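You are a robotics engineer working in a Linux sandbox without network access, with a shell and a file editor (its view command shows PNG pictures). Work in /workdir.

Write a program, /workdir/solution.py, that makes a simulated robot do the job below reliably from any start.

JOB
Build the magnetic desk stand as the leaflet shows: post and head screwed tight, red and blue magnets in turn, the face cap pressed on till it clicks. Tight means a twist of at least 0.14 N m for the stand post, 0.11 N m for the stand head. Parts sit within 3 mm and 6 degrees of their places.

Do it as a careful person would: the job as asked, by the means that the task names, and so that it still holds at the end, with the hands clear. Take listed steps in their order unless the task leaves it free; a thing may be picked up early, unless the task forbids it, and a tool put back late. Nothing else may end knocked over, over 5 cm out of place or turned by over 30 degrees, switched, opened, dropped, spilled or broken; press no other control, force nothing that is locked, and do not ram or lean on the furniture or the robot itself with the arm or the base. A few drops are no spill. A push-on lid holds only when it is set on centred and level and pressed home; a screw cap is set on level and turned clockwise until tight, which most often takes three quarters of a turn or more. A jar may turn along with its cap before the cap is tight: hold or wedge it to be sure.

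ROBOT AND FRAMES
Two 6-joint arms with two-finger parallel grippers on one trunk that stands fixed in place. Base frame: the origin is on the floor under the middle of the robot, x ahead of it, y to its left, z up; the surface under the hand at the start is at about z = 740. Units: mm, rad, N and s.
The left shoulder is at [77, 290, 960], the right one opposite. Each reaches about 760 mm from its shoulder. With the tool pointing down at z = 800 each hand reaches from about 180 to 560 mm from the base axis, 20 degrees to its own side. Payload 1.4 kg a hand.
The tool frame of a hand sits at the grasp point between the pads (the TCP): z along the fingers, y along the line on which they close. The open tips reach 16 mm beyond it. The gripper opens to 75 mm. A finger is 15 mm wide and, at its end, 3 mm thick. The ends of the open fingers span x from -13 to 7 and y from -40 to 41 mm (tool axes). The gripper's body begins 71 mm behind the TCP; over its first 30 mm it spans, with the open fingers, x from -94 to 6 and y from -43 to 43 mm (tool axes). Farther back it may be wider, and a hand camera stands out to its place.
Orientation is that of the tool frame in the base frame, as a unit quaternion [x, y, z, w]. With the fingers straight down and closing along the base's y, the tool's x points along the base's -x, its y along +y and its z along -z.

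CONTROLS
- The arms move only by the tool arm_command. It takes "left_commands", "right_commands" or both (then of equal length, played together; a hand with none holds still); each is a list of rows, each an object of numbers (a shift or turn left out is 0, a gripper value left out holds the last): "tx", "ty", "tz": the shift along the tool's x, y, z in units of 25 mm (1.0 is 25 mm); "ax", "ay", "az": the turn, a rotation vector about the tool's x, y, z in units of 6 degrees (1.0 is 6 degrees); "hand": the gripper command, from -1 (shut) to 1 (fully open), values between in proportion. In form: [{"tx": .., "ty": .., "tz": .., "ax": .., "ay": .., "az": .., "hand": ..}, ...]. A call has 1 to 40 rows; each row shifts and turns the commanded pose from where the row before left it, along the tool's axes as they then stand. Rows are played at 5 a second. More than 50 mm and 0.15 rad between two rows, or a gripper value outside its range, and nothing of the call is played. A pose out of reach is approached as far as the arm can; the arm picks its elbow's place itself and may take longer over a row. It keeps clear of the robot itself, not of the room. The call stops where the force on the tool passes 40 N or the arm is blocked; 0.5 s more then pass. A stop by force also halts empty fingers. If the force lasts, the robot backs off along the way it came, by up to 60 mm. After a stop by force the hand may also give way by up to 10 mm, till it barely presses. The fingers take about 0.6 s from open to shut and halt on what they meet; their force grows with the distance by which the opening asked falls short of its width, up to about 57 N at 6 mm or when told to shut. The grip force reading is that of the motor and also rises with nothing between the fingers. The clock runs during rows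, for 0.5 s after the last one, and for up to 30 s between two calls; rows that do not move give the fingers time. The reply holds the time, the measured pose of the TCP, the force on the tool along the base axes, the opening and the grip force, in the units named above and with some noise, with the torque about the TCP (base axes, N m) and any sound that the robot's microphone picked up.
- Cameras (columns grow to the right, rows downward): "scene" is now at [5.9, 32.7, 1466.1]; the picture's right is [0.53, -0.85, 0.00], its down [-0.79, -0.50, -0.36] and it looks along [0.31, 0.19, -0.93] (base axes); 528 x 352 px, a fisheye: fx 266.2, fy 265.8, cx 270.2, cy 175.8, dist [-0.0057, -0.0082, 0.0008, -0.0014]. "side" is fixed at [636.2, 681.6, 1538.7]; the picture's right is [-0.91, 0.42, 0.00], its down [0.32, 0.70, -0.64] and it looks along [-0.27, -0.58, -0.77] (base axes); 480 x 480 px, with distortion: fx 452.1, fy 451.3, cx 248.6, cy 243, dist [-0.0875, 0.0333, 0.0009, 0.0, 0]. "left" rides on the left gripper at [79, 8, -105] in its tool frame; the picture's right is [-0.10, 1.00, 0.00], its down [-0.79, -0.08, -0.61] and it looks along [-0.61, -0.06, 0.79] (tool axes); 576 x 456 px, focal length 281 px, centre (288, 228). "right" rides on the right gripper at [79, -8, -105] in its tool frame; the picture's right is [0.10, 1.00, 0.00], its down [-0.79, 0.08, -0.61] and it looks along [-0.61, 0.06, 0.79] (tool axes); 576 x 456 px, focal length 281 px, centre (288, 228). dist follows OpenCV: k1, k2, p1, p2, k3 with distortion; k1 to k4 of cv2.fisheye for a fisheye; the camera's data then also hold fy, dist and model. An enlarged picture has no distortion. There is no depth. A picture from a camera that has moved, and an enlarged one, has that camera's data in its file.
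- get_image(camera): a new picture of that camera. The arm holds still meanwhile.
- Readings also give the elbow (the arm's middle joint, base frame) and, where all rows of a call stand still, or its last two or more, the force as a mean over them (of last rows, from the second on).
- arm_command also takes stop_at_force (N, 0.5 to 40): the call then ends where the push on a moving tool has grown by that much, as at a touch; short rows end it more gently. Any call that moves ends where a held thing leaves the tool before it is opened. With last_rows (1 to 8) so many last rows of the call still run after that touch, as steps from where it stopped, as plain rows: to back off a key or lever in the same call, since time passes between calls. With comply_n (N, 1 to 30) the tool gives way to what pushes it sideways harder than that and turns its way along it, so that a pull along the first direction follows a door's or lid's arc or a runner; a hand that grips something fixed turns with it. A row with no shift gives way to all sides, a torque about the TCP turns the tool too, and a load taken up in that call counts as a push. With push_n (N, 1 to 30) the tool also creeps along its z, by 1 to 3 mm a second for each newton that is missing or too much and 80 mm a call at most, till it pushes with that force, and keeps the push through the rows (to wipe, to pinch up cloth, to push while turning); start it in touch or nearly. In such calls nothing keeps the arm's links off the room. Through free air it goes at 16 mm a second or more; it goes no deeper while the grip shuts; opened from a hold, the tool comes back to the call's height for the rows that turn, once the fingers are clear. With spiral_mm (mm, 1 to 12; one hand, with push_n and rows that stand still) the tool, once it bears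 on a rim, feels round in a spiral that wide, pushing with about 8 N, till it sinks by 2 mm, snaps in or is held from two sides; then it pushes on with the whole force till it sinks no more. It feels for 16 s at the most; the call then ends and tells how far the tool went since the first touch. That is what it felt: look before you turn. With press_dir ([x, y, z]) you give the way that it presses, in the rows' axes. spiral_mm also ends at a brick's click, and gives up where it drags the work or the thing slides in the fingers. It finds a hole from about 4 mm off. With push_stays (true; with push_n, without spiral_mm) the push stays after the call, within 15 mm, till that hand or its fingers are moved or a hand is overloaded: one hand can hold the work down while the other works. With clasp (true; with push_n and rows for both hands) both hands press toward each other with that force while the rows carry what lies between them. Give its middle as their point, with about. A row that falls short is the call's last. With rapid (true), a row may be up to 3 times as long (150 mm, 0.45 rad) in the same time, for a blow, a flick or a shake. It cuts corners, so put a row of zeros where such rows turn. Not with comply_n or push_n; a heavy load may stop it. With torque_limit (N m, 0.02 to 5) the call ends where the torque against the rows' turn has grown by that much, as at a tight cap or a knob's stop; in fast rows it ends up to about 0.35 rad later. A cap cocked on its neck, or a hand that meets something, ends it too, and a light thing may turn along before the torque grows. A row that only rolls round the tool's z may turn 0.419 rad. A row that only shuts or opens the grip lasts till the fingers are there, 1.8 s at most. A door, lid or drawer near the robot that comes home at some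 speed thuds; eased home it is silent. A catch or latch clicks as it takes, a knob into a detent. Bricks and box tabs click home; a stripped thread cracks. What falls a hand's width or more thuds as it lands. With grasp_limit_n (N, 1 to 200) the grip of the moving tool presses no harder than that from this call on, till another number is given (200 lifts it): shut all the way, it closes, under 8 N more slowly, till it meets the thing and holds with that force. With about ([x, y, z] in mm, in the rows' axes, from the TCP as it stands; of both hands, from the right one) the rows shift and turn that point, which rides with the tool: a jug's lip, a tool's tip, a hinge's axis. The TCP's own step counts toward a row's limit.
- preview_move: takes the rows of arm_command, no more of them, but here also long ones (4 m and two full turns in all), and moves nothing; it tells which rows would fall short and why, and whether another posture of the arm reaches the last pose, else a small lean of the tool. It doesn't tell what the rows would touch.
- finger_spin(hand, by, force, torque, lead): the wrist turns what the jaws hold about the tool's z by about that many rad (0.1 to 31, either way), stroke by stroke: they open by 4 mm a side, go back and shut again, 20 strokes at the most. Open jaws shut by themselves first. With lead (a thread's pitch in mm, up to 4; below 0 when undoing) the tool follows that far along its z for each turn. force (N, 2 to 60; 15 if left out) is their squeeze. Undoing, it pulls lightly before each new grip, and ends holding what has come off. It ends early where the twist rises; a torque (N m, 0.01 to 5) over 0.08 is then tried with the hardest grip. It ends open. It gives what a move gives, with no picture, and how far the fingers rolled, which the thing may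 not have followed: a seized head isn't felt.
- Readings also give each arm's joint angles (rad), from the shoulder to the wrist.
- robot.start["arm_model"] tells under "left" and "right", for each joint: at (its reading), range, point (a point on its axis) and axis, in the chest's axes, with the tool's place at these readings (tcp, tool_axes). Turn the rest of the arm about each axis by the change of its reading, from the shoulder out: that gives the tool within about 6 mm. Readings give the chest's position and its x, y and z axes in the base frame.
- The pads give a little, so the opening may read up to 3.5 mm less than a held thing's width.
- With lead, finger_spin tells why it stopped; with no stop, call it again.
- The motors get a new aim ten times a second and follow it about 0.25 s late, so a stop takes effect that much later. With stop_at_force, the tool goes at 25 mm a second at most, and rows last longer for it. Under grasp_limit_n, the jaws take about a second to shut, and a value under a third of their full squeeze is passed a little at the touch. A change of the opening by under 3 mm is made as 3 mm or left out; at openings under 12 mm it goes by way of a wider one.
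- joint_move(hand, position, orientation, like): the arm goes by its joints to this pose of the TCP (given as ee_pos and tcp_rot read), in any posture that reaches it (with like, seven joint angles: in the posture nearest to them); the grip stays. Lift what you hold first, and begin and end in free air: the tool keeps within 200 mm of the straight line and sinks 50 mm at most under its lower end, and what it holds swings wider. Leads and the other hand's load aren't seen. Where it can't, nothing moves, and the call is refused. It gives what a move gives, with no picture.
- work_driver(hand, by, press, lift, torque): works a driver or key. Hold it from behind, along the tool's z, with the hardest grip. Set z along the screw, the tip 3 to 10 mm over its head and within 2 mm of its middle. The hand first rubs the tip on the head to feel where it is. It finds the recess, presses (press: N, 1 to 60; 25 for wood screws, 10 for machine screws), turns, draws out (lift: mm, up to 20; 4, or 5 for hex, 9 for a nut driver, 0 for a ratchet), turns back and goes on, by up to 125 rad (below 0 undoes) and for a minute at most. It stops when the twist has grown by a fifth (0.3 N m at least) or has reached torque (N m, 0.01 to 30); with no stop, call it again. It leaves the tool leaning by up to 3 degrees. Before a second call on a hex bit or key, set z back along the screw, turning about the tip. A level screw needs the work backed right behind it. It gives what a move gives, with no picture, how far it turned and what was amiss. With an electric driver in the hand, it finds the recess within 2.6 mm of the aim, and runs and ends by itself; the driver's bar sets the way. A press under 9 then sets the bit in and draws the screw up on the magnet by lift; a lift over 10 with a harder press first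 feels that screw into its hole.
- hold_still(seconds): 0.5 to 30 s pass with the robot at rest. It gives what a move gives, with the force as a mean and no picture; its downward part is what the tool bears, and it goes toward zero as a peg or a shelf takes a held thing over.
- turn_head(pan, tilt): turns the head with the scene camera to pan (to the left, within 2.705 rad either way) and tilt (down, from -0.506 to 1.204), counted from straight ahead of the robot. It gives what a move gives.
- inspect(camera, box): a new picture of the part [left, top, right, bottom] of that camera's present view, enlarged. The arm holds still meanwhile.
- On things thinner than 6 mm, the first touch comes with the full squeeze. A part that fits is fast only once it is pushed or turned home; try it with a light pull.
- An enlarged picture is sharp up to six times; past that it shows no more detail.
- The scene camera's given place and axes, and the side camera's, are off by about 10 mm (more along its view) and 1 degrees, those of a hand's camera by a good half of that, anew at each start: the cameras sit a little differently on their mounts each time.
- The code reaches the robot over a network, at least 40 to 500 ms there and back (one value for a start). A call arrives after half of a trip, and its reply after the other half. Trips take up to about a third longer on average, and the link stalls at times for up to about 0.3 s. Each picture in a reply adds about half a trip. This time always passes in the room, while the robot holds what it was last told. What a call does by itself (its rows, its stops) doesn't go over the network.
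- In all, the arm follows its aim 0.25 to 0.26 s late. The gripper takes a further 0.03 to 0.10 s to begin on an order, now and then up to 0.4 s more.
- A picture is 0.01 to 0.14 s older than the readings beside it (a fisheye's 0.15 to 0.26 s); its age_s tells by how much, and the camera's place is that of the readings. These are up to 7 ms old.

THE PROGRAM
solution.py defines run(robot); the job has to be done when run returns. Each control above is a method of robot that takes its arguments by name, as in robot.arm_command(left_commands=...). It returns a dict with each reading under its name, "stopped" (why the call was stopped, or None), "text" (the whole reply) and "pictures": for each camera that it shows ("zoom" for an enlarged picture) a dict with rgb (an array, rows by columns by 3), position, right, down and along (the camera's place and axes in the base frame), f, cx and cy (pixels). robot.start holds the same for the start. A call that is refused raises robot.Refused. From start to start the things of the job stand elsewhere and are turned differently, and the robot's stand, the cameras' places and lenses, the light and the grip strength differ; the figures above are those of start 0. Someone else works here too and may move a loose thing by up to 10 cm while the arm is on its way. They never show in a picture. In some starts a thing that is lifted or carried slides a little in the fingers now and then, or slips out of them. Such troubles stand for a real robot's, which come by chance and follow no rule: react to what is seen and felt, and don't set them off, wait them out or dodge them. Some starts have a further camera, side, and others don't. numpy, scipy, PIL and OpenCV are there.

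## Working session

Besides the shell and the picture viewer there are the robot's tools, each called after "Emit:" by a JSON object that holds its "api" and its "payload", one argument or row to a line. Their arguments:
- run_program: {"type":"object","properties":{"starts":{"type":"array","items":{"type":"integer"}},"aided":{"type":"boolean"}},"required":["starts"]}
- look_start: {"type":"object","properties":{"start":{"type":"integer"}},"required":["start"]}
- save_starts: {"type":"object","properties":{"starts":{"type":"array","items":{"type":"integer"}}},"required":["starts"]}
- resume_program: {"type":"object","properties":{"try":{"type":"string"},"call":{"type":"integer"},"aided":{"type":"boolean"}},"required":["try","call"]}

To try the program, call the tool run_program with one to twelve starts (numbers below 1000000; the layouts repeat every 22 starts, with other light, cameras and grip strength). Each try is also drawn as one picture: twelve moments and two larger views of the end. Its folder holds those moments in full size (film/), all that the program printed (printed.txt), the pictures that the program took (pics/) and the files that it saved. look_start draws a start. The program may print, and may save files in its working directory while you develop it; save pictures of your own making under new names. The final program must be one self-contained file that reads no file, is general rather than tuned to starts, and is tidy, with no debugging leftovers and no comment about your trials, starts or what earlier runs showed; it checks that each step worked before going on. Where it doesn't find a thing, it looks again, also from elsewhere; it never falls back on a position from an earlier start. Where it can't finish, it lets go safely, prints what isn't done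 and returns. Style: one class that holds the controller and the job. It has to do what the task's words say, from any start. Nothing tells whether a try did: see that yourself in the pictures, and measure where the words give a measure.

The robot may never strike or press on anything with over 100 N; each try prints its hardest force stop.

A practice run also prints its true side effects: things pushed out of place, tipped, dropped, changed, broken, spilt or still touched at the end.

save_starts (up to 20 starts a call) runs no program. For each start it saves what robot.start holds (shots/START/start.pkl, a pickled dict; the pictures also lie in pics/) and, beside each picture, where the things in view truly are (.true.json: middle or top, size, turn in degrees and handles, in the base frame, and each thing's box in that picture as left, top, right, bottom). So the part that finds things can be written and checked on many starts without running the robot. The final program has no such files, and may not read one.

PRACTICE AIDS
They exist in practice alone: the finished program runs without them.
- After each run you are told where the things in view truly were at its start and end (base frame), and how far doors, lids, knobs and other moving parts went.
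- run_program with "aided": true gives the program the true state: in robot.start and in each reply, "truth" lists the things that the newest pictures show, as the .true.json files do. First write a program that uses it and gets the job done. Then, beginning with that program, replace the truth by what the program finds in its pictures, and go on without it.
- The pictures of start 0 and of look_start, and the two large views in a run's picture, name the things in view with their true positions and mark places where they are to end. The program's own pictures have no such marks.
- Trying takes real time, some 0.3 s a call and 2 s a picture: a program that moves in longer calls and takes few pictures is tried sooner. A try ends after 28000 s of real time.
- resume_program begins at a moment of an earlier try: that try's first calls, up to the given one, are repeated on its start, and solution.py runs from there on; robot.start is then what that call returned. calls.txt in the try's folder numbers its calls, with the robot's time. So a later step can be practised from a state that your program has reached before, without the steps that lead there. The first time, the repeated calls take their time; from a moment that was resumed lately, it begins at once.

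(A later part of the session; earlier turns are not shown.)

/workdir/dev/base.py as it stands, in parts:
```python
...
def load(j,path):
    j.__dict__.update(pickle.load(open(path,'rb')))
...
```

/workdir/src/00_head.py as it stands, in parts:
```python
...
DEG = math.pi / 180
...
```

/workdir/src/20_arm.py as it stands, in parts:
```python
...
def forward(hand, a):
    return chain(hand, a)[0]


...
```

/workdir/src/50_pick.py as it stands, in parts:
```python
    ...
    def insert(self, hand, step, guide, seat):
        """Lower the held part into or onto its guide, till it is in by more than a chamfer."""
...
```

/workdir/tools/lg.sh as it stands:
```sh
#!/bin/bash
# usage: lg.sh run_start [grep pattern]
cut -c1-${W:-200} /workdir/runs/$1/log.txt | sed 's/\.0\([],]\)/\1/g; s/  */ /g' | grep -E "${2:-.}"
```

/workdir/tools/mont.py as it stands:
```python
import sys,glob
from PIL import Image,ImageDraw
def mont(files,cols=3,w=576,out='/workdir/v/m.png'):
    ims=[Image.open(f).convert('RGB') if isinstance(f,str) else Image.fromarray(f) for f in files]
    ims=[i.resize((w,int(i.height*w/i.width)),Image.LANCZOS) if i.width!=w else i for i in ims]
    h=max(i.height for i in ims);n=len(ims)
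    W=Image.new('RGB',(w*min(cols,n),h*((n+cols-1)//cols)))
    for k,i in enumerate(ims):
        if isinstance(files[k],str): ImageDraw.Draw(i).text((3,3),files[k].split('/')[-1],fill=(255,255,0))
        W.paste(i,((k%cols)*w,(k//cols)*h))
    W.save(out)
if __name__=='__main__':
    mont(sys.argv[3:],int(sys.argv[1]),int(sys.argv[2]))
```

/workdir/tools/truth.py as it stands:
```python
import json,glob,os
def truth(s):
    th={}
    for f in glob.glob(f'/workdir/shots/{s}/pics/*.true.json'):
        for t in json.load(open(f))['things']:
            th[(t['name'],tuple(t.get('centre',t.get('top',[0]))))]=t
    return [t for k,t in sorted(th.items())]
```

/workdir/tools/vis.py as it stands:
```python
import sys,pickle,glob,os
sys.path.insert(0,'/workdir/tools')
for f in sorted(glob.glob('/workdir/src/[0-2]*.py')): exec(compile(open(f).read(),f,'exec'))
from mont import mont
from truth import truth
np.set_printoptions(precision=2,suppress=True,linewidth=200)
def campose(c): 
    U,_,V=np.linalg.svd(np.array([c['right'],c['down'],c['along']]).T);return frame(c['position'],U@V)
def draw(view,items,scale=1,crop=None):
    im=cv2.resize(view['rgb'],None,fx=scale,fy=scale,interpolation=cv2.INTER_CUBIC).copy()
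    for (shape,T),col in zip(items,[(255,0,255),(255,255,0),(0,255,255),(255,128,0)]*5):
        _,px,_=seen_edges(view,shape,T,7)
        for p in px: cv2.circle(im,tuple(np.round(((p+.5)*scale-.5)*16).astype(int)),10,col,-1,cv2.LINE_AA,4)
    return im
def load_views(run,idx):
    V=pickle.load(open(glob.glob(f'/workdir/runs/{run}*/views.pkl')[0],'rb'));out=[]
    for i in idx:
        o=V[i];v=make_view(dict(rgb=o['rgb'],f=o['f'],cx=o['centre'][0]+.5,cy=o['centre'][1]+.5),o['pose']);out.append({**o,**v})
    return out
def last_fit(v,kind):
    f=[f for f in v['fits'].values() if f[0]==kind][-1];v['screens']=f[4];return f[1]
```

```bash
cd /workdir && ls runs | tail -12 && W=260 tools/lg.sh 029_start3 'stroke|TROUBLE|screw |trim|CAL|PICK|SITS|press' | head -120
```

```text
026_start9
027_start0
027_start1
027_start2
028_start0
028_start1
028_start2
029_start0
029_start10
029_start3
029_start7
029_start9
CAL right 9 res [1.41 1.44 0.86 0.1 0.19 0.22] off [ 0.31 -0.2 0.26 0.67 -0.59 0.5 ] lens [ 76.53 2.06 -91.34]
CAL left 9 res [2.29 2.34 1.34 0.15 0.09 0.37] off [ 0.67 -1.09 1.51 -5.61 0.21 0.92] lens [ 83.56 11.19 -102.39]
PICK ballast left cost 9.87 pitch 20 lean 0 at [408. 148. 752.] calls 9 open 53.50 grasp [ 5.37 -0. 22.48] # 85
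SITS False ballast v27 stand 0.81 foot 0.81 ballast 0.31 [-0.16 -0.71 -0.57 -0.1 -0.11 -0.37] foot [482.32 13.95] 0.90 [([480, 0, 780], -90, 0)]
SITS True ballast v28 stand 0.80 foot 0.80 ballast 0.82 [ 0.86 -0.55 -1.17 0.16 0.21 0.05] foot [478.07 11.5 ] 0.87 [([480, 0, 780], -90, 0)]
PICK ballast left cost 8.95 pitch 10 lean 0 at [343. 148. 752.] calls 10 open 53.50 grasp [ 3.3 -0. 22.93] # 118
SITS True ballast v34 stand 0.79 foot 0.82 ballast 0.84 [ 0.9 -0.71 -1.32 0.56 -2.11 -0.11] foot [481.86 14.39] 1.01 [([479, 0, 780], -90, 0)]
PICK cover left cost 4.81 pitch 15 lean 0 at [474. 306. 752.] calls 10 open 23.80 grasp [ 6.29 0. 32.24] # 152
 trim 12 False [ 1.19 -0.64 5.25]
 trim 12 False [1.42 0.49 0.61]
TROUBLE the cover does not go in v52 cover 0.57 stand 0.75 foot 0.80
PICK cover right cost 5.81 pitch 15 lean 0 at [400. 110. 752.] calls 15 open 24.60 grasp [ 5.99 -0. 31.21] # 296
 trim 12 False [1.09 0.73 8.03]
 trim 12 False [0.87 0.48 5.44]
SITS True cover v64 stand 0.69 foot 0.66 cover 0.61 [ 0.31 -0.13 0.67 0.24 -0.29 0. ] foot [481.41 16.12] 1.04 [([480, 0, 780], -90, 0)]
PICK ring left cost 12.79 pitch 15 lean 0 at [362. 278. 751.] calls 12 open 23.00 grasp [ 3.56 0. 20.01] # 373
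SITS True ring v71 stand 0.48 foot 0.70 ring 0.81 [ 0.01 -0.47 0.02 0.02 -0.17 -0.01] foot [482.44 14.69] 0.14 [([480, 0, 780], -90, 0)]
PICK post left cost 1.25 pitch 20 lean 0 at [513. 150. 752.] calls 11 open 18.90 grasp [18.61 -0. 60.66] # 407
SITS True post v77 stand 0.57 foot 0.64 post 0.83 [-0.35 0.29 -0.78 -0.13 0.05 -0. ] foot [482.82 13.82] 0.45 [([480, 0, 780], -90, 0)]
strokes 16.00 left [ 30. 35.92 -99.08]
strokes 20.00 right [ 25. 111.63 -38.37]
 screw v78 stand 0.69 foot 0.00 post 0.95 rise 49.58
 screw v79 stand 0.58 foot 0.32 post 0.96 rise 49.70
 stroke 150 False 0.07 0.09 0.07 F [-3, -1.6, 9.8] e [-4. -0. -1.2] 0.7 left 4.4 [([480, 0, 849], 114, 0)] [([480, 0, 780], -90, 0)] # 437
 screw v80 stand 0.58 foot 0.71 post 0.96 rise 48.72
 stroke 150 False 0.04 0.06 0.06 F [-3.8, -2.2, 7.6] e [-3.4 -0.9 -7.2] 0.2 left 3.9 [([480, 0, 849], -36, 0)] [([480, 0, 780], -90, 0)] # 449
 screw v81 stand 0.58 foot 0.70 post 0.96 rise 48.22
 stroke 150 False 0.10 0.05 0.09 F [-3.4, -2.7, 7.9] e [-3.6 -1.6 -6.8] 0.4 left 3.4 [([480, -1, 848], 173, 0)] [([480, -1, 780], -90, 0)] # 459
 screw v82 stand 0.58 foot 0.74 post 0.96 rise 47.70
 trim 12 False [ -7.47 -3.65 -18.34]
 stroke 150 False 0.03 0.06 0.08 F [-4.2, -3.7, 3.5] e [ -8.5 -4.2 -21.1] -0.3 left 2.8 [([476, -4, 849], 25, 1)] [([475, -5, 781], -93, 1)] # 480
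 screw v83 stand 0.58 foot 0.73 post 0.96 rise 47.24
 trim 12 False [ -8.47 -7.63 -36.93]
 stroke 150 False 0.06 0.10 0.09 F [-4.5, -2.6, 0] e [-15.4 -5.4 -35.5] 0.2 left 2.3 [([471, -7, 850], -123, 3)] [([467, -8, 783], -100, 3)] # 501
 screw v84 stand 0.55 foot 0.67 post 0.97 rise 46.76
 trim 12 False [ -9.46 -7.22 -36.97]
 stroke 150 False 0.09 0.10 0.13 F [-4.1, -2.8, 0.9] e [-19.1 -9.2 -34.5] -0.1 left 1.8 [([458, -13, 851], 89, 5)] [([452, -15, 784], -117, 5)] # 522
 screw v85 stand 0.50 foot 0.65 post 0.97 rise 46.32
 trim 12 False [-10.34 -6.18 -33.75]
 stroke 160 False 0.00 0.06 0.09 0.11 0.15 0.11* 0.11 0.09 F [-2.7, -2.5, 10.3] e [-24.9 -9.4 -35.3] -0.3 left 1.2 [([434, -20, 849], -72, 3)] [([432, -23, 782], -132, 3)] # 550
 screw v86 stand 0.46 foot 0.45 post 0.97 rise 45.83
 trim 12 False [ -9.71 -6.51 -24.8 ]
 stroke 156 False 0.07 0.06 0.07 0.05 0.07 0.11 0.06 0.10 0.10 0.11 0.10 0.03 0.07 F [-2.4, -2.9, 11.1] e [-13.2 -7.9 -30.3] -1.0 left 0.7 [([429, -28, 846], 128, 1)] [([428, -28, 781], -138, 1)] # 581
 screw v87 stand 0.55 foot 0.63 post 0.98 rise 45.04
 trim 12 False [-3.48 -2.87 -7.25]
 stroke 156 False 0.03 0.09 0.07 0.08 0.10 0.06 0.10 0.07 0.07 0.10 0.06 0.08 0.01 F [-2, -2.1, 15.8] e [ -9.4 -6.7 -13.9] -0.2 left 0.2 [([427, -29, 845], -27, 0)] [([427, -29, 780], -139, 0)] # 612
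 screw v88 stand 0.62 foot 0.71 post 0.97 rise 44.46
 trim 12 False [-1.32 -0.84 -6.42]
 stroke 150 False 0.06 0.04 0.06 0.06 0.04 0.05 0.09 0.08 0.13 0.25 0.17* 0.28 0.21* 0.33 0.24* 0.35 0.25* 0.37 0.24* 0.36 0.25* 0.32 0.24* 0.33 0.21* 0.27 0.19* 0.25 0.18* 0.25 0.18* F [-1.1, -3.4, 15.9] e [-10.7 -6.6 -14.3] -0.3 left -0.0 [([424, -29, 8
 screw v89 stand 0.54 foot 0.68 post 0.97 rise 44.30
 trim 12 False [-4.43 -2.98 -5.8 ]
 stroke 42 True 0.35 0.25* 0.33 0.25* 0.35 0.27* 0.30 0.24* 0.33 0.24* 0.28 0.21* 0.24 0.19* 0.33 0.24* 0.35 0.27* 0.38 0.27* 0.43 0.32* F [3.3, 2, 14.4] e [ -8.4 -6.7 -12.4] 1.3 left -0.0 [([423, -31, 845], -169, 0)] [([423, -31, 780], -148.0
 screw v90 stand 0.53 foot 0.68 post 0.96 rise 44.18
 trim 12 False [-5.46 -1.43 -4.2 ]
PICK head right cost 0.09 pitch 10 lean 0 at [ 487. -202. 752.] calls 21 open 57.50 grasp [-2.61 0. 23.02] # 773
SITS True head v104 stand 0.90 post 0.93 head 0.90 [ 0.74 -0. -0.56 -0.02 -0.02 -0.64] foot [424.48 -17.67] -32.90 [([423, -31, 780], -148, 0)]
strokes 14.00 left [ 30. 24.01 -105.99]
strokes 29.00 right [ 10. 117.76 -42.24]
 screw v105 stand 0.90 post 0.90 head 0.89 rise 88.60
 screw v106 stand 0.84 post 0.93 head 0.89 rise 88.64
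 stroke 160 False 0.11 0.07 0.07 F [-2.3, -3.6, 7.1] e [-2.7 -1. -3.9] 0.2 left 4.6 [([422, -29, 899], -31, 1)] [([421, -31, 781], -151, 1)] # 858
 screw v107 stand 0.81 post 0.94 head 0.88 rise 88.80
 stroke 160 False 0.04 0.07 0.06 F [-2.7, -2.6, 7.5] e [-3.2 -0.5 -3.6] 0.3 left 4.0 [([419, -29, 898], 169, 1)] [([419, -30, 781], -154, 1)] # 870
 screw v108 stand 0.81 post 0.93 head 0.88 rise 88.11
 stroke 160 False 0.07 0.07 0.06 F [-1.6, -2.5, 9.7] e [-2.4 -1.4 -1.9] 0.2 left 3.5 [([418, -30, 897], 10, 0)] [([417, -30, 780], -155, 0)] # 880
 screw v109 stand 0.83 post 0.94 head 0.87 rise 87.46
 stroke 160 False 0.05 0.04 0.06 F [-0.6, -1.3, 10.2] e [-1. -3.1 0.2] 0.3 left 2.9 [([417, -30, 896], -150, 0)] [([417, -31, 780], -156, 0)] # 890
 screw v110 stand 0.83 post 0.93 head 0.88 rise 86.97
 stroke 160 False 0.08 0.07 0.02 F [-2.4, -2.6, 5.6] e [-2. -3.5 -2.8] 0.1 left 2.4 [([417, -30, 896], 51, 0)] [([417, -31, 780], -156, 0)] # 901
 screw v111 stand 0.82 post 0.94 head 0.89 rise 86.40
 stroke 160 False 0.07 0.04 0.06 F [-3, -3.3, 5.2] e [-3. -0.9 -3.7] 0.2 left 1.8 [([417, -29, 896], -109, 1)] [([416, -30, 780], -157, 1)] # 912
 screw v112 stand 0.84 post 0.94 head 0.88 rise 86.10
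 stroke 166 False 0.06 0.08 0.06 0.04 0.02 0.06 0.06 F [-3.2, -3.3, 17] e [-2.7 -2.9 -4.9] 0.5 left 1.2 [([416, -30, 895], 85, 0)] [([416, -30, 780], -158, 0)] # 927
 screw v113 stand 0.83 post 0.94 head 0.88 rise 85.42
 stroke 168 False 0.02 0.01 0.07 0.06 0.04 0.05 0.08 0.08 0.07 0.03 0.06 0.06 0.05 0.07 F [-1, -1, 15.5] e [-2.7 -3.3 -5.2] 0.4 left 0.6 [([415, -30, 894], -82, 0)] [([415, -30, 780], -158, 0)] # 951
 screw v114 stand 0.85 post 0.94 head 0.88 rise 84.89
 stroke 162 False 0.04 0.04 0.08 0.06 0.08 0.04 0.07 0.05 0.03 0.10 0.07 0.15 0.12* 0.23 0.16* 0.24 0.15* 0.21 0.17* F [-2.4, -1.4, 16.1] e [-3.2 -2.5 -5.5] 0.3 left 0.1 [([414, -29, 894], 116, 0)] [([414, -29, 780], -160, 0)] # 987
 screw v115 stand 0.81 post 0.94 head 0.89 rise 84.26
 stroke 48 True 0.37 0.15* 0.24 0.13* 0.27 0.14* 0.30 0.17* 0.28 0.16* 0.24 0.18* 0.31 0.19* 0.36 0.24* 0.33 0.20* 0.34 0.21* 0.36 0.23* 0.30 0.22* 0.41 0.29* F [0.6, -1, 17.3] e [ -4.7 -19.2 -4.9] -0.1 left -0.0 [([413, -54, 894], 68, 0)] [([413,
 screw v116 stand 0.36 post 0.61 head 0.88 rise 84.35
PICK red right cost 11.14 pitch 10 lean 0 at [508. -57. 752.] calls 8 open 10.50 grasp [ 3.79 0. 22.32] # 1064
SITS True red v122 stand 0.87 head 0.88 red 0.80 [ 0.06 0.08 0.24 -0.03 0.15 -0. ] foot [415.53 -39.79] -58.88 [([413, -54, 780], 163, 0)]
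PICK red right cost 11.14 pitch 10 lean 0 at [ 402. -252. 752.] calls 10 open 10.80 grasp [ 3.61 -0. 21.62] # 1091
SITS True red v128 stand 0.86 head 0.88 red 0.80 [-0.02 0.48 0.12 -0.21 0.13 -0. ] foot [415.39 -39.95] -58.92 [([413, -54, 780], 163, 0)]
PICK red left cost 17.13 pitch 30 lean 0 at [584. 49. 752.] calls 12 open 10.80 grasp [ 8.17 0. 22.92] # 1125
SITS True red v140 stand 0.80 head 0.83 red 0.74 [ 0.17 0.35 0.04 -0.1 -0.11 0.01] foot [415.34 -42.44] -58.99 [([413, -54, 780], 164, 0)]
PICK blue left cost 27.56 pitch 20 lean 0 at [335. 47. 752.] calls 9 open 10.50 grasp [ 5.16 -0. 22.13] # 1180
 trim 12 False [ 1.29 -2.03 20.87]
 trim 12 False [ 3.14 -3.97 36.99]
 trim 12 False [ 17.65 -15.62 80.11]
TROUBLE the blue does not go in v151 red 0.78 stand 0.73 head 0.86
PICK blue left cost 28.56 pitch 20 lean 0 at [434. 234. 752.] calls 8 open 10.50 grasp [ 5.3 0. 22.39] # 1283
SITS True blue v165 stand 0.72 head 0.83 red 0.77 [-0.18 0.44 0.13 -0.09 -0.25 -0. ] foot [417.2 -44.25] -59.24 [([413, -55, 780], 163, 0)]
PICK blue right cost 30.04 pitch 15 lean 0 at [ 342. -253. 752.] calls 8 open 10.80 grasp [ 4.48 0. 21.81] # 1350
SITS True blue v173 stand 0.69 head 0.81 red 0.79 [ 0.08 0.41 0.45 -0.29 -0.21 0. ] foot [414.84 -39.52] -59.15 [([413, -55, 780], 163, 0)]
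PICK blue right cost 31.34 pitch 15 lean 0 at [ 432. -119. 752.] calls 7 open 10.80 grasp [ 3.82 0. 22.66] # 1385
SITS True blue v181 stand 0.71 head 0.84 red 0.77 [ 0.08 0.05 0.4 0.28 -0.04 -0. ] foot [415.34 -39.67] -59.01 [([413, -55, 780], 163, 0)]
PICK cap right cost 2.84 pitch 10 lean 0 at [ 549. -276. 752.] calls 8 open 57.50 grasp [ 2.9 0. 20.65] # 1432
SITS True cap v187 stand 0.89 head 0.88 cap 0.58 [-0.23 -0.08 -0.35 -0.18 -0.89 -1.3 ] foot [416.02 -40.85] -83.21 [([413, -55, 780], 163, 0)]
presspitch 10.00
press 3 [-0.3, -0.4, 3.2] [-0.03 0.03 -0.87 -0.23 -0.19 -0.05] [([413, -55, 910], -80, 0)]
press 6 [-1.3, -0.9, 5.7] [-0.42 0.04 -2.02 -0.33 -0.03 -0.03] [([413, -55, 910], -80, 0)]
press 10 [-2.1, -1, 9.6] [-0.59 -0.37 -2.82 -0.54 0.04 -0.03] [([413, -55, 910], -80, 0)]
press 14 [0.2, 0.2, 13.5] [-0.64 -0.2 -4.3 -0.71 0.09 -0. ] [([413, -55, 909], -80, 0)]
press 18 [1.6, 1, 19.4] [-0.4 -0.52 -4.86 -0.75 0.13 -0.04] [([413, -55, 909], -80, 0)]
press 22 [-0.6, 0.1, 22.7] [-0.4 -1.1 -5.7 -0.81 0.24 -0.02] [([413, -55, 909], -80, 0)]
press 26 [-0.3, 0.7, 25.9] [-1.96 -1.62 -7.91 -1.24 0.67 0.07] [([413, -55, 909], -80, 0)]
press 30 [0.8, 0.5, 27.6] [ -2.26 -2.45 -12.36 -1.65 1.22 0.03] [([413, -55, 909], -80, 0)]
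SITS True cap v188 stand 0.77 head 0.72 cap 0.72 [ 0.08 0.13 -0.27 -0.35 -0.13 -0. ] foot [414.98 -39.56] -83.16 [([413, -55, 780], 163, 0)]
```

```bash
cd /workdir && cat /tmp/c2.py; cat /tmp/ed.py; head -c 1500 runs/029_start3/calls.txt; ls runs/029_start3
```

```text
import pickle,sys
sys.path.insert(0,'/workdir/tools')
from vis import *
np.set_printoptions(precision=1,suppress=True,linewidth=200)
run,lo,hi=sys.argv[1],int(sys.argv[2]),int(sys.argv[3])
W=pickle.load(open(f'/workdir/runs/{run}/wr.pkl','rb'))
i0=max(i for i,w in enumerate(W) if w[5]==sys.argv[4])
for i in range(i0+lo,i0+hi):
    h,aim,a,F,M,k=W[i][:6]
    print(i,h[0],a/DEG,(aim-a)/DEG,F,'z %.1f'%forward(h,a)[2,3])
def sub(path,old,new):
    s=open(path).read()
    assert s.count(old)==1,(path,s.count(old),old)
    open(path,'w').write(s.replace(old,new))
def between(path,a,b,new):
    s=open(path).read()
    i=s.index(a);j=s.index(b,i) if b else len(s)
    open(path,'w').write(s[:i]+new+s[j:])
1 5.2 s arm_command
2 7.2 s arm_command
3 8.8 s arm_command
4 12.7 s arm_command
5 13.8 s turn_head
6 14.8 s hold_still
7 14.9 s get_image
8 15.2 s inspect
9 15.2 s inspect
10 15.3 s inspect
11 28.1 s arm_command
12 30.3 s arm_command
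13 31.6 s arm_command
14 31.7 s inspect
15 33.5 s arm_command
16 35.8 s arm_command
17 35.9 s inspect
18 38.5 s arm_command
19 40.2 s arm_command
20 40.3 s inspect
21 43.1 s arm_command
22 44.6 s arm_command
23 44.7 s inspect
24 48.3 s arm_command
25 48.3 s inspect
26 51.0 s arm_command
27 53.7 s arm_command
28 53.8 s inspect
29 56.8 s arm_command
30 59.2 s arm_command
31 59.2 s inspect
32 61.5 s arm_command
33 64.9 s arm_command
34 64.9 s inspect
35 69.9 s arm_command
36 71.5 s arm_command
37 71.5 s inspect
38 80.6 s arm_command
39 82.1 s arm_command
40 82.2 s inspect
41 84.8 s arm_command
42 92.6 s arm_command
43 98.0 s arm_command
44 100.4 s arm_command
45 101.7 s arm_command
46 101.8 s inspect
47 103.5 s arm_command
48 105.7 s arm_command
49 105.7 s inspect
50 108.1 s arm_command
51 109.8 s arm_command
52 109.9 s inspect
53 112.7 s arm_command
54 114.2 s arm_command
55 114.3 s inspect
56 116.3 s arm_command
57 119.5 s arm_command
58 119.6 s inspect
59 122.0 s arm_command
60 124.7 s arm_command
61 124.8 s inspect
62 127.6 s arm_command
63 129.8 s arm_command
64 129.8 s inspect
65 131.8 s arm_command
66 135.2 s arm_command
67 135.2 s inspect
68 140.4 s arm_command
69 140.4 s inspect
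70 142.5 s arm_command
71 151.1 s arm_command
72 151.1 s inspcalls.txt
film
film.png
log.txt
pics
printed.txt
solution.py
state_cal.pkl
v
views.pkl
wr.pkl
```

```bash
cd /workdir && cat > /tmp/c3.py <<'E'
import pickle,sys
sys.path.insert(0,'/workdir/tools')
from vis import *
np.set_printoptions(precision=1,suppress=True,linewidth=200)
run,lo,hi=sys.argv[1],int(sys.argv[2]),int(sys.argv[3])
W=pickle.load(open(f'/workdir/runs/{run}/wr.pkl','rb'))
if hi==0:
    last=None
    for i,w in enumerate(W):
        if (w[0],w[5])!=last:print(i,w[0],w[5],end='; ')
        last=(w[0],w[5])
for i in range(lo,hi):
    h,aim,a,F,M,k=W[i][:6]
    print(i,h[0],k,a/DEG,(aim-a)/DEG,'z %.1f'%forward(h,a)[2,3])
E
python3 /tmp/c3.py 029_start3 0 0
```

```text
0 left None; 2 right None; 26 left None; 56 left ballast; 69 left None; 82 left ballast; 98 left None; 110 left cover; 211 left None; 215 right None; 230 right cover; 282 right None; 285 left None; 297 left ring; 312 left None; 324 left post; 336 left None; 339 right None; 591 right head; 648 right None; 795 right red; 805 right None; 816 right red; 829 right None; 832 left None; 844 left red; 877 left None; 887 left blue; 961 left None; 973 left blue; 1017 left None; 1020 right None; 1028 right blue; 1047 right None; 1055 right blue; 1085 right None; 1094 right cap; 1105 right None; 
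```

```bash
cd /workdir && python3 /tmp/c3.py 029_start3 829 965
```

```text
829 r None [36.5 35.2 64.8 66.4  2.3 -2.3] [ 0.  -1.8 -0.1  0.4 -0.  -0. ] z 948.1
830 r None [36.5 28.8 64.7 71.6  2.3 -2.3] [ 0.  -0.6 -0.1  0.9  0.   0. ] z 992.9
831 r None [-50.2   0.7 104.   75.3  -0.   -0.2] [ 0.  -1.5  1.   0.7 -0.7  1. ] z 979.7
832 l None [-25.7  41.9  48.9  62.2  -3.1   4.1] [-0.1  2.1 -2.7 -0.1 -0.8 -0.4] z 979.0
833 l None [-25.4  66.2  47.1  40.7  -2.6   3.5] [ 0.1  0.9 -0.9 -1.4 -0.4 -1.2] z 789.7
834 l None [-25.6  66.9  47.1  39.9  -2.9   3.4] [-0.1  1.2  1.5 -1.7 -0.9 -1. ] z 783.7
835 l None [-25.6  66.8  47.   39.6  -2.8   3.4] [-0.1 -0.2 -0.1  0.3 -0.1 -0. ] z 785.8
836 l None [-25.4  68.9  46.2  39.5  -2.9   3.3] [ 0.1  0.8  0.6 -1.6 -0.9 -0.9] z 769.7
837 l None [-25.4  68.9  45.7  39.4  -3.6   3.3] [ 0.2 -0.3  0.2  0.1  0.7  0. ] z 772.3
838 l None [-25.5  69.6  45.1  40.4  -3.4   3.4] [ 0.2 -1.   0.4 -1.  -0.2 -0.1] z 767.3
839 l None [-25.6  69.6  44.7  40.4  -3.1   3.3] [ 0.4 -0.3  0.1 -0.  -0.3  0. ] z 769.4
840 l None [-25.4  69.6  44.6  40.4  -2.9   3.4] [ 0.1 -0.3 -0.1 -0.  -0.2 -0. ] z 770.0
841 l None [-25.4  69.7  44.3  40.6  -3.5   3.3] [ 0.2 -0.3  0.1 -0.1  0.6  0. ] z 771.5
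842 l None [-25.4  69.7  44.2  40.9  -3.5   3.3] [ 0.2 -0.3 -0.1 -0.3  0.   0. ] z 771.6
843 l None [-25.4  69.6  44.1  40.9  -3.6   3.4] [ 0.1 -0.3 -0.2 -0.   0.1 -0. ] z 772.1
844 l red [-25.4  66.6  43.4  43.3  -3.6   3.4] [ 0.1 -1.7  0.5  0.5 -0.  -0. ] z 803.4
845 l red [-25.2  46.6  43.4  61.8  -3.9   3.7] [-0.  -0.9 -0.2  1.3  0.3 -0.3] z 969.0
846 l red [-45.9  30.3  72.4  50.2   1.   -3.9] [ 0.1 -1.8  0.7 -1.   0.7 -0.8] z 958.4
847 l red [-45.7  32.7  72.1  48.2   1.1  -3.9] [ 0.4  0.8  0.1 -1.2 -0.1 -0. ] z 943.7
848 l red [-45.5  34.5  72.   47.2   0.6  -4. ] [ 0.3  1.4 -0.1 -0.7 -0.7  0.1] z 930.7
849 l red [-45.3  34.4  72.   47.2   0.6  -3.9] [ 0.1 -0.2 -0.2  0.  -0.  -0.1] z 931.0
850 l red [-45.3  34.4  72.   47.2   0.4  -3.9] [ 0.2 -0.3 -0.2 -0.   0.2  0. ] z 931.0
851 l red [-45.3  34.4  72.   47.2   0.3  -3.9] [ 0.1 -0.3 -0.2 -0.   0.1  0. ] z 931.0
852 l red [-45.4  35.7  71.8  47.4   0.4  -3.9] [ 0.2  2.1 -0.  -0.2 -0.1 -0. ] z 921.7
853 l red [-45.3  33.4  72.1  47.9   0.3  -3.9] [ 0.1 -2.1 -0.5  0.7  0.1  0. ] z 937.8
854 l red [-45.3  34.8  71.9  47.6   0.6  -4. ] [ 0.2  1.  -0.  -1.   0.8  0.1] z 927.7
855 l red [-45.3  34.7  72.1  46.9   0.4  -3.9] [ 0.2 -0.1 -0.4  0.7  0.2 -0.1] z 928.9
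856 l red [-45.3  34.7  72.   47.    0.4  -3.9] [ 0.2 -0.3 -0.2 -0.1  0.   0. ] z 928.8
857 l red [-45.3  34.7  72.   47.    0.4  -3.9] [ 0.2 -0.3 -0.2 -0.  -0.  -0. ] z 928.8
858 l red [-45.3  34.7  72.   47.2   0.4  -3.9] [ 0.1 -0.3 -0.2 -0.2  0.   0. ] z 928.5
859 l red [-45.4  35.7  71.9  47.4   0.5  -3.9] [ 0.2  2.  -0.1 -0.2 -0.1 -0. ] z 921.2
860 l red [-45.2  33.2  72.2  47.9   0.4  -3.9] [ 0.1 -1.9 -0.5  0.7  0.1 -0. ] z 939.1
861 l red [-45.5  34.5  72.   47.7   0.8  -4. ] [-0.1  1.3 -0.1 -1.1  0.7 -0.8] z 929.8
862 l red [-45.4  34.4  72.1  47.5   0.6  -3.9] [-0.2 -0.2 -0.3  0.2  0.2 -0.1] z 930.3
863 l red [-45.4  34.5  72.   47.3   0.6  -3.9] [-0.2 -0.3 -0.2  0.2  0.   0. ] z 930.4
864 l red [-45.4  34.5  72.   47.4   0.3  -3.9] [-0.2 -0.3 -0.2 -0.   0.3  0. ] z 930.5
865 l red [-45.5  34.4  72.1  47.    0.3  -3.9] [-0.2 -0.2 -0.4  0.4  0.  -0. ] z 930.7
866 l red [-45.4  34.4  72.1  46.9   0.4  -3.9] [-0.2 -0.3 -0.2  0.1 -0.1 -0. ] z 931.0
867 l red [-45.5  35.6  71.9  47.1   0.5  -3.9] [-0.1  2.2 -0.  -0.2 -0.1  0. ] z 922.4
868 l red [-45.4  33.4  72.1  47.8   0.3  -3.9] [-0.3 -2.1 -0.4  0.5  0.2  0. ] z 938.3
869 l red [-45.5  34.5  72.   47.7   0.6  -4. ] [-0.3  1.4 -0.1 -1.   1.  -0.8] z 929.7
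870 l red [-45.5  34.4  72.   47.4   0.4  -3.9] [-0.3 -0.2 -0.2  0.4  0.2 -0.1] z 930.6
871 l red [-45.6  34.4  72.1  47.5   0.4  -3.9] [-0.2 -0.2 -0.3 -0.1 -0.  -0. ] z 930.5
872 l red [-45.6  34.4  72.1  47.5   0.5  -3.9] [-0.2 -0.2 -0.3  0.  -0.1  0. ] z 930.5
873 l red [-45.6  35.9  72.   47.5   0.6  -3.9] [-0.2  1.8 -0.1 -0.1 -0.  -0. ] z 919.0
874 l red [-45.7  35.9  71.9  47.5   0.7  -4. ] [-0.3  1.6 -0.1 -1.   0.9 -0.8] z 919.0
875 l red [-45.6  35.8  72.1  47.4   0.5  -3.9] [-0.4 -0.1 -0.4  0.1  0.2 -0.1] z 919.5
876 l red [-45.6  35.8  72.1  47.4   0.5  -3.9] [-0.4 -0.3 -0.2  0.   0.   0. ] z 919.5
877 l None [-45.5  32.6  72.3  47.7   0.4  -3.9] [-0.5 -1.6 -0.4  1.   0.1  0. ] z 943.7
878 l None [-42.2  -1.2 113.5  50.5  -0.3  -2.2] [ 0.2 -0.9  0.6  0.7 -0.7  0.3] z 943.8
879 l None [-42.4  28.2 112.2  21.2   0.   -3.4] [ 0.4  1.2 -0.1 -0.8 -0.3  0.1] z 800.4
880 l None [-42.   29.7 114.3  19.8  -0.4  -2.3] [ 0.2  1.1  0.4 -1.  -0.6  0.6] z 783.0
881 l None [-41.9  29.7 114.3  18.5  -0.4  -2.3] [ 0.2 -0.2 -0.2  1.3 -0.   0. ] z 784.0
882 l None [-41.9  29.7 114.3  19.3  -0.4  -2.4] [ 0.1 -0.3 -0.2 -0.8  0.   0.1] z 783.5
883 l None [-42.   31.5 114.3  17.5  -0.2  -2.4] [-0.2  1.1 -0.3 -0.6  0.8 -0. ] z 773.4
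884 l None [-42.1  32.  114.3  17.2  -0.4  -2.4] [-0.2 -0.8 -0.2  0.3  0.1 -0. ] z 770.4
885 l None [-42.   32.  114.3  17.3  -0.1  -2.3] [-0.2 -0.3 -0.2 -0.1 -0.3 -0.1] z 770.5
886 l None [-42.   32.  114.3  17.2   0.   -2.4] [-0.2 -0.3 -0.3  0.1 -0.1  0.1] z 770.5
887 l blue [-42.   28.  114.3  20.8  -0.1  -2.3] [-0.3 -1.8 -0.3  0.4  0.1 -0.1] z 793.2
888 l blue [-41.4  -5.8 115.4  54.   -0.4  -1.1] [-0.9 -1.1 -1.3  1.3  0.3 -1.2] z 954.4
889 l blue [-41.   43.4  48.   70.   -4.7   9.2] [ 0.2  0.8 -0.3  0.2 -0.7  0.6] z 964.0
890 l blue [-41.1  45.8  48.2  68.   -4.5   9.1] [ 0.3  0.6  1.5 -1.4 -0.2  0.1] z 944.8
891 l blue [-40.6  47.4  47.9  67.1  -5.1   9. ] [ 0.3  1.5  0.1 -0.7 -0.7  0.1] z 933.7
892 l blue [-40.6  47.2  48.1  67.   -5.1   9. ] [ 0.2 -0.1 -0.5  0.1 -0.  -0. ] z 934.1
893 l blue [-40.6  48.7  47.8  67.3  -5.    9. ] [ 0.2  2.1  0.1 -0.3 -0.1  0. ] z 923.3
894 l blue [-40.5  46.9  47.5  68.5  -5.1   9.1] [ 0.1 -2.5  0.1  0.   0.1 -0.1] z 939.3
895 l blue [-40.7  48.7  46.9  68.4  -5.3   9. ] [-0.1  0.6  0.4 -1.4 -0.7  0.1] z 927.0
896 l blue [-40.6  48.6  46.3  68.3  -4.8   9.1] [-0.1 -0.2  0.4  0.1 -0.5 -0.1] z 930.6
897 l blue [-40.6  48.7  46.1  69.1  -5.3   9. ] [-0.2 -0.3 -0.  -0.8  0.5  0.1] z 930.8
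898 l blue [-40.7  48.7  46.2  68.8  -5.3   9. ] [-0.1 -0.3 -0.3  0.3 -0.  -0. ] z 930.7
899 l blue [-40.6  48.7  46.1  68.7  -4.7   9.1] [-0.1 -0.3 -0.1  0.1 -0.6 -0.1] z 930.7
900 l blue [-40.7  48.7  46.   68.7  -4.9   9. ] [-0.1 -0.3 -0.2  0.   0.2  0.1] z 931.2
901 l blue [-40.7  48.8  45.5  68.7  -5.    9. ] [-0.1 -0.3  0.3 -0.   0.   0. ] z 933.2
902 l blue [-40.6  48.8  45.5  68.9  -5.2   9. ] [-0.2 -0.3 -0.2 -0.2  0.2 -0. ] z 932.8
903 l blue [-40.6  48.8  45.   69.1  -5.3   9.1] [-0.2 -0.3  0.3 -0.1  0.1 -0.1] z 934.8
904 l blue [-40.6  48.8  44.9  69.7  -5.3   9.1] [-0.1 -0.2 -0.1 -0.6  0.  -0. ] z 935.5
905 l blue [-40.6  48.9  44.3  69.7  -5.3   9.1] [-0.2 -0.4  0.4  0.  -0.   0. ] z 937.6
906 l blue [-40.6  48.9  43.8  70.1  -5.3   9.1] [-0.1 -0.2  0.3 -0.4 -0.   0. ] z 940.0
907 l blue [-40.6  48.9  43.4  70.4  -5.3   9.1] [-0.2 -0.3  0.2 -0.4 -0.  -0. ] z 941.3
908 l blue [-40.6  49.   42.7  70.8  -5.3   9.1] [-0.1 -0.4  0.5 -0.4 -0.   0. ] z 943.3
909 l blue [-40.6  48.9  42.8  70.8  -5.3   9.1] [-0.2 -0.1 -0.3 -0.   0.  -0. ] z 944.3
910 l blue [-40.6  48.9  42.6  71.3  -5.3   9.1] [-0.2 -0.3 -0.1 -0.5 -0.   0. ] z 944.3
911 l blue [-40.6  49.1  42.4  70.9  -5.3   9.1] [-0.2 -0.4 -0.   0.3 -0.  -0. ] z 944.5
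912 l blue [-40.6  49.1  42.4  71.3  -5.4   9.1] [-0.1 -0.3 -0.2 -0.3  0.   0. ] z 944.4
913 l blue [-40.7  51.7  41.9  71.8  -5.1   9. ] [-0.   2.1  0.3 -0.5 -0.2  0.1] z 924.4
914 l blue [-40.6  49.9  41.7  72.8  -5.3   9. ] [-0.2 -2.5 -0.   0.1  0.2 -0.9] z 939.9
915 l blue [-40.9  51.4  41.5  72.5  -5.    9. ] [-0.1  0.9 -0.  -1.2  0.8  0. ] z 928.6
916 l blue [-40.8  51.4  41.1  72.1  -4.8   9. ] [-0.2 -0.2  0.2  0.4 -0.2 -0.1] z 931.2
917 l blue [-40.8  51.4  40.9  72.5  -4.8   9. ] [-0.2 -0.3 -0.  -0.4 -0.   0. ] z 931.8
918 l blue [-40.8  51.4  40.9  71.9  -5.2   9.1] [-0.2 -0.3 -0.2  0.6  0.4 -0.1] z 931.8
919 l blue [-40.7  51.4  40.9  72.   -5.2   9. ] [-0.2 -0.2 -0.2 -0.1 -0.   0.1] z 932.2
920 l blue [-40.8  51.4  40.7  72.1  -5.3   9. ] [-0.2 -0.3 -0.  -0.1  0.1  0. ] z 932.9
921 l blue [-40.8  51.3  40.1  72.4  -5.1   8.9] [-0.2 -0.2  0.3 -0.3 -0.2  0.1] z 936.0
922 l blue [-40.8  51.3  39.9  72.6  -5.1   9. ] [-0.2 -0.3  0.  -0.2  0.  -0.1] z 936.8
923 l blue [-40.9  51.3  39.8  73.2  -5.1   8.9] [-0.1 -0.2 -0.2 -0.6 -0.   0.1] z 937.0
924 l blue [-40.8  51.3  39.5  73.1  -5.    8.9] [-0.2 -0.3  0.1  0.1 -0.1 -0. ] z 938.7
925 l blue [-40.8  51.3  38.2  73.6  -5.1   8.8] [-0.2 -0.3  1.1 -0.5  0.1  0.1] z 944.7
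926 l blue [-40.8  51.3  37.2  74.6  -5.1   8.8] [-0.2 -0.3  0.8 -1.   0.   0. ] z 949.2
927 l blue [-40.8  51.3  36.4  75.   -5.1   8.8] [-0.2 -0.3  0.6 -0.4 -0.   0. ] z 953.1
928 l blue [-40.9  51.2  35.1  75.9  -5.1   8.8] [-0.1 -0.2  1.  -0.9 -0.  -0. ] z 958.7
929 l blue [-40.9  51.2  34.7  76.1  -5.    8.7] [-0.1 -0.2  0.1 -0.2 -0.1  0.1] z 960.5
930 l blue [-41.   55.6  34.   76.6  -4.8   8.7] [ 0.   2.3  0.5 -0.5 -0.2  0. ] z 927.2
931 l blue [-40.9  53.3  32.7  78.1  -5.    8.7] [-0.1 -2.   1.  -0.4  0.1  0. ] z 951.6
932 l blue [-41.   55.4  33.2  78.7  -4.7   9.5] [-0.3  1.5 -0.7  0.8  1.   0.3] z 931.5
933 l blue [-41.1  55.4  32.8  78.4  -4.8   9.4] [-0.2 -0.2  0.2  0.3  0.1  0.1] z 933.9
934 l blue [-41.1  55.3  32.1  78.7  -4.7   9.3] [-0.2 -0.2  0.5 -0.3 -0.1  0.1] z 937.5
935 l blue [-41.1  55.3  30.3  79.4  -4.5   9.2] [-0.2 -0.3  1.5 -0.7 -0.2  0.1] z 945.2
936 l blue [-41.2  55.3  28.1  80.4  -4.4   9.2] [-0.1 -0.2  2.  -1.  -0.1  0. ] z 955.3
937 l blue [-41.1  55.2  27.5  81.1  -4.4   9.1] [-0.1 -0.2  0.3 -0.7 -0.   0.1] z 958.1
938 l blue [-41.2  55.3  25.2  83.3  -4.3   9. ] [-0.1 -0.3  2.1 -2.2 -0.1  0.1] z 967.0
939 l blue [-41.2  56.3  21.1  84.8  -4.3   8.9] [-0.  -1.3  3.9 -1.5  0.   0.1] z 976.6
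940 l blue [-41.2  56.3  23.3  84.5  -4.2   9. ] [-0.1 -0.2 -2.5  0.3 -0.1 -0.1] z 966.8
941 l blue [-41.2  56.3  23.   85.2  -5.    9. ] [-0.1 -0.3  0.1 -0.7  0.7  0. ] z 967.8
942 l blue [-41.2  57.6  17.9  87.2  -4.5   9. ] [-0.1 -1.6  4.9 -2.  -0.4  0. ] z 978.4
943 l blue [-41.2  57.8  16.8  87.4  -4.4   9. ] [-0.  -0.4  0.9 -0.2 -0.1  0. ] z 981.7
944 l blue [-41.2  57.8  16.7  86.3  -4.5   9. ] [-0.1 -0.3 -0.1  1.   0.1 -0. ] z 982.2
945 l blue [-41.2  57.9  17.4  85.1  -5.1   9. ] [-0.1 -0.3 -0.9  1.2  0.5 -0. ] z 979.8
946 l blue [-41.1  58.   17.   85.8  -4.9   9.2] [-0.2 -0.5  0.2 -0.7 -0.2 -0.2] z 979.5
947 l blue [-41.   58.2  16.6  85.8  -5.3   9.5] [-0.3 -0.5  0.2  0.1  0.4 -0.3] z 980.0
948 l blue [-41.   58.   16.6  86.   -5.2   9.5] [-0.2 -0.  -0.3 -0.2 -0.2 -0. ] z 981.6
949 l blue [-40.8  58.1  15.9  85.8  -5.6   9.3] [-0.5 -0.4  0.5  0.2  0.4  0.2] z 983.9
950 l blue [-40.8  57.3  15.5  85.7  -5.7   9.3] [-0.5  0.6  0.2  0.1  0.1 -0. ] z 993.1
951 l blue [-40.8  56.4  15.4  85.5  -5.8   9.3] [-0.5  0.6 -0.2  0.2  0.1  0. ] z 1000.7
952 l blue [-40.8  56.4  15.   85.4  -5.9   9.3] [-0.5 -0.2  0.2  0.1  0.1 -0. ] z 1003.4
953 l blue [-41.4  63.6  17.6  83.2  -5.2   9. ] [ 0.1  4.5 -2.8  2.2 -0.6  0.3] z 930.6
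954 l blue [-41.3  61.9  16.5  84.4  -5.4   8.8] [ 0.  -2.6  0.9 -0.1  0.2 -0.7] z 949.6
955 l blue [-40.7  58.   15.2  84.8  -6.1   8.7] [-0.3 -2.8  1.1 -0.4  0.8 -1. ] z 989.1
956 l blue [-11.   -6.4 108.2  62.3  -0.7  -1.1] [ 0.3 -1.6  1.4 -0.9  0.8 -1.1] z 987.7
957 l blue [-10.9  31.8 108.7  24.3  -0.6  -1.8] [ 0.3  0.8  0.9 -1.2 -0.  -0.3] z 790.1
958 l blue [-10.9  35.3 108.6  22.3  -0.6  -1.4] [ 0.2  1.7 -0.1 -2.4 -0.   0.7] z 769.1
959 l blue [-10.9  35.3 108.6  22.3  -0.5  -1.5] [ 0.2 -0.3 -0.2 -0.  -0.1  0.1] z 769.2
960 l blue [-10.9  35.3 108.6  22.3  -0.5  -1.5] [ 0.2 -0.3 -0.2  0.   0.   0. ] z 769.2
961 l None [-10.8  31.2 108.7  25.8  -0.7  -1.4] [ 0.2 -1.9 -0.3  0.6  0.1 -0.1] z 793.3
962 l None [-10.8  25.1 108.8  30.2  -0.7  -1.4] [ 0.2 -2.  -0.3  0.5  0.  -0. ] z 829.0
963 l None [-10.2  -4.  109.5  58.6  -0.8  -0.8] [-0.3 -1.  -0.9  1.2  0.1 -0.6] z 972.2
964 l None [ 49.3   1.2 103.   75.9   0.6  -0.3] [ 0.9 -0.2 -0.   0.3  0.2  0.9] z 981.5
```

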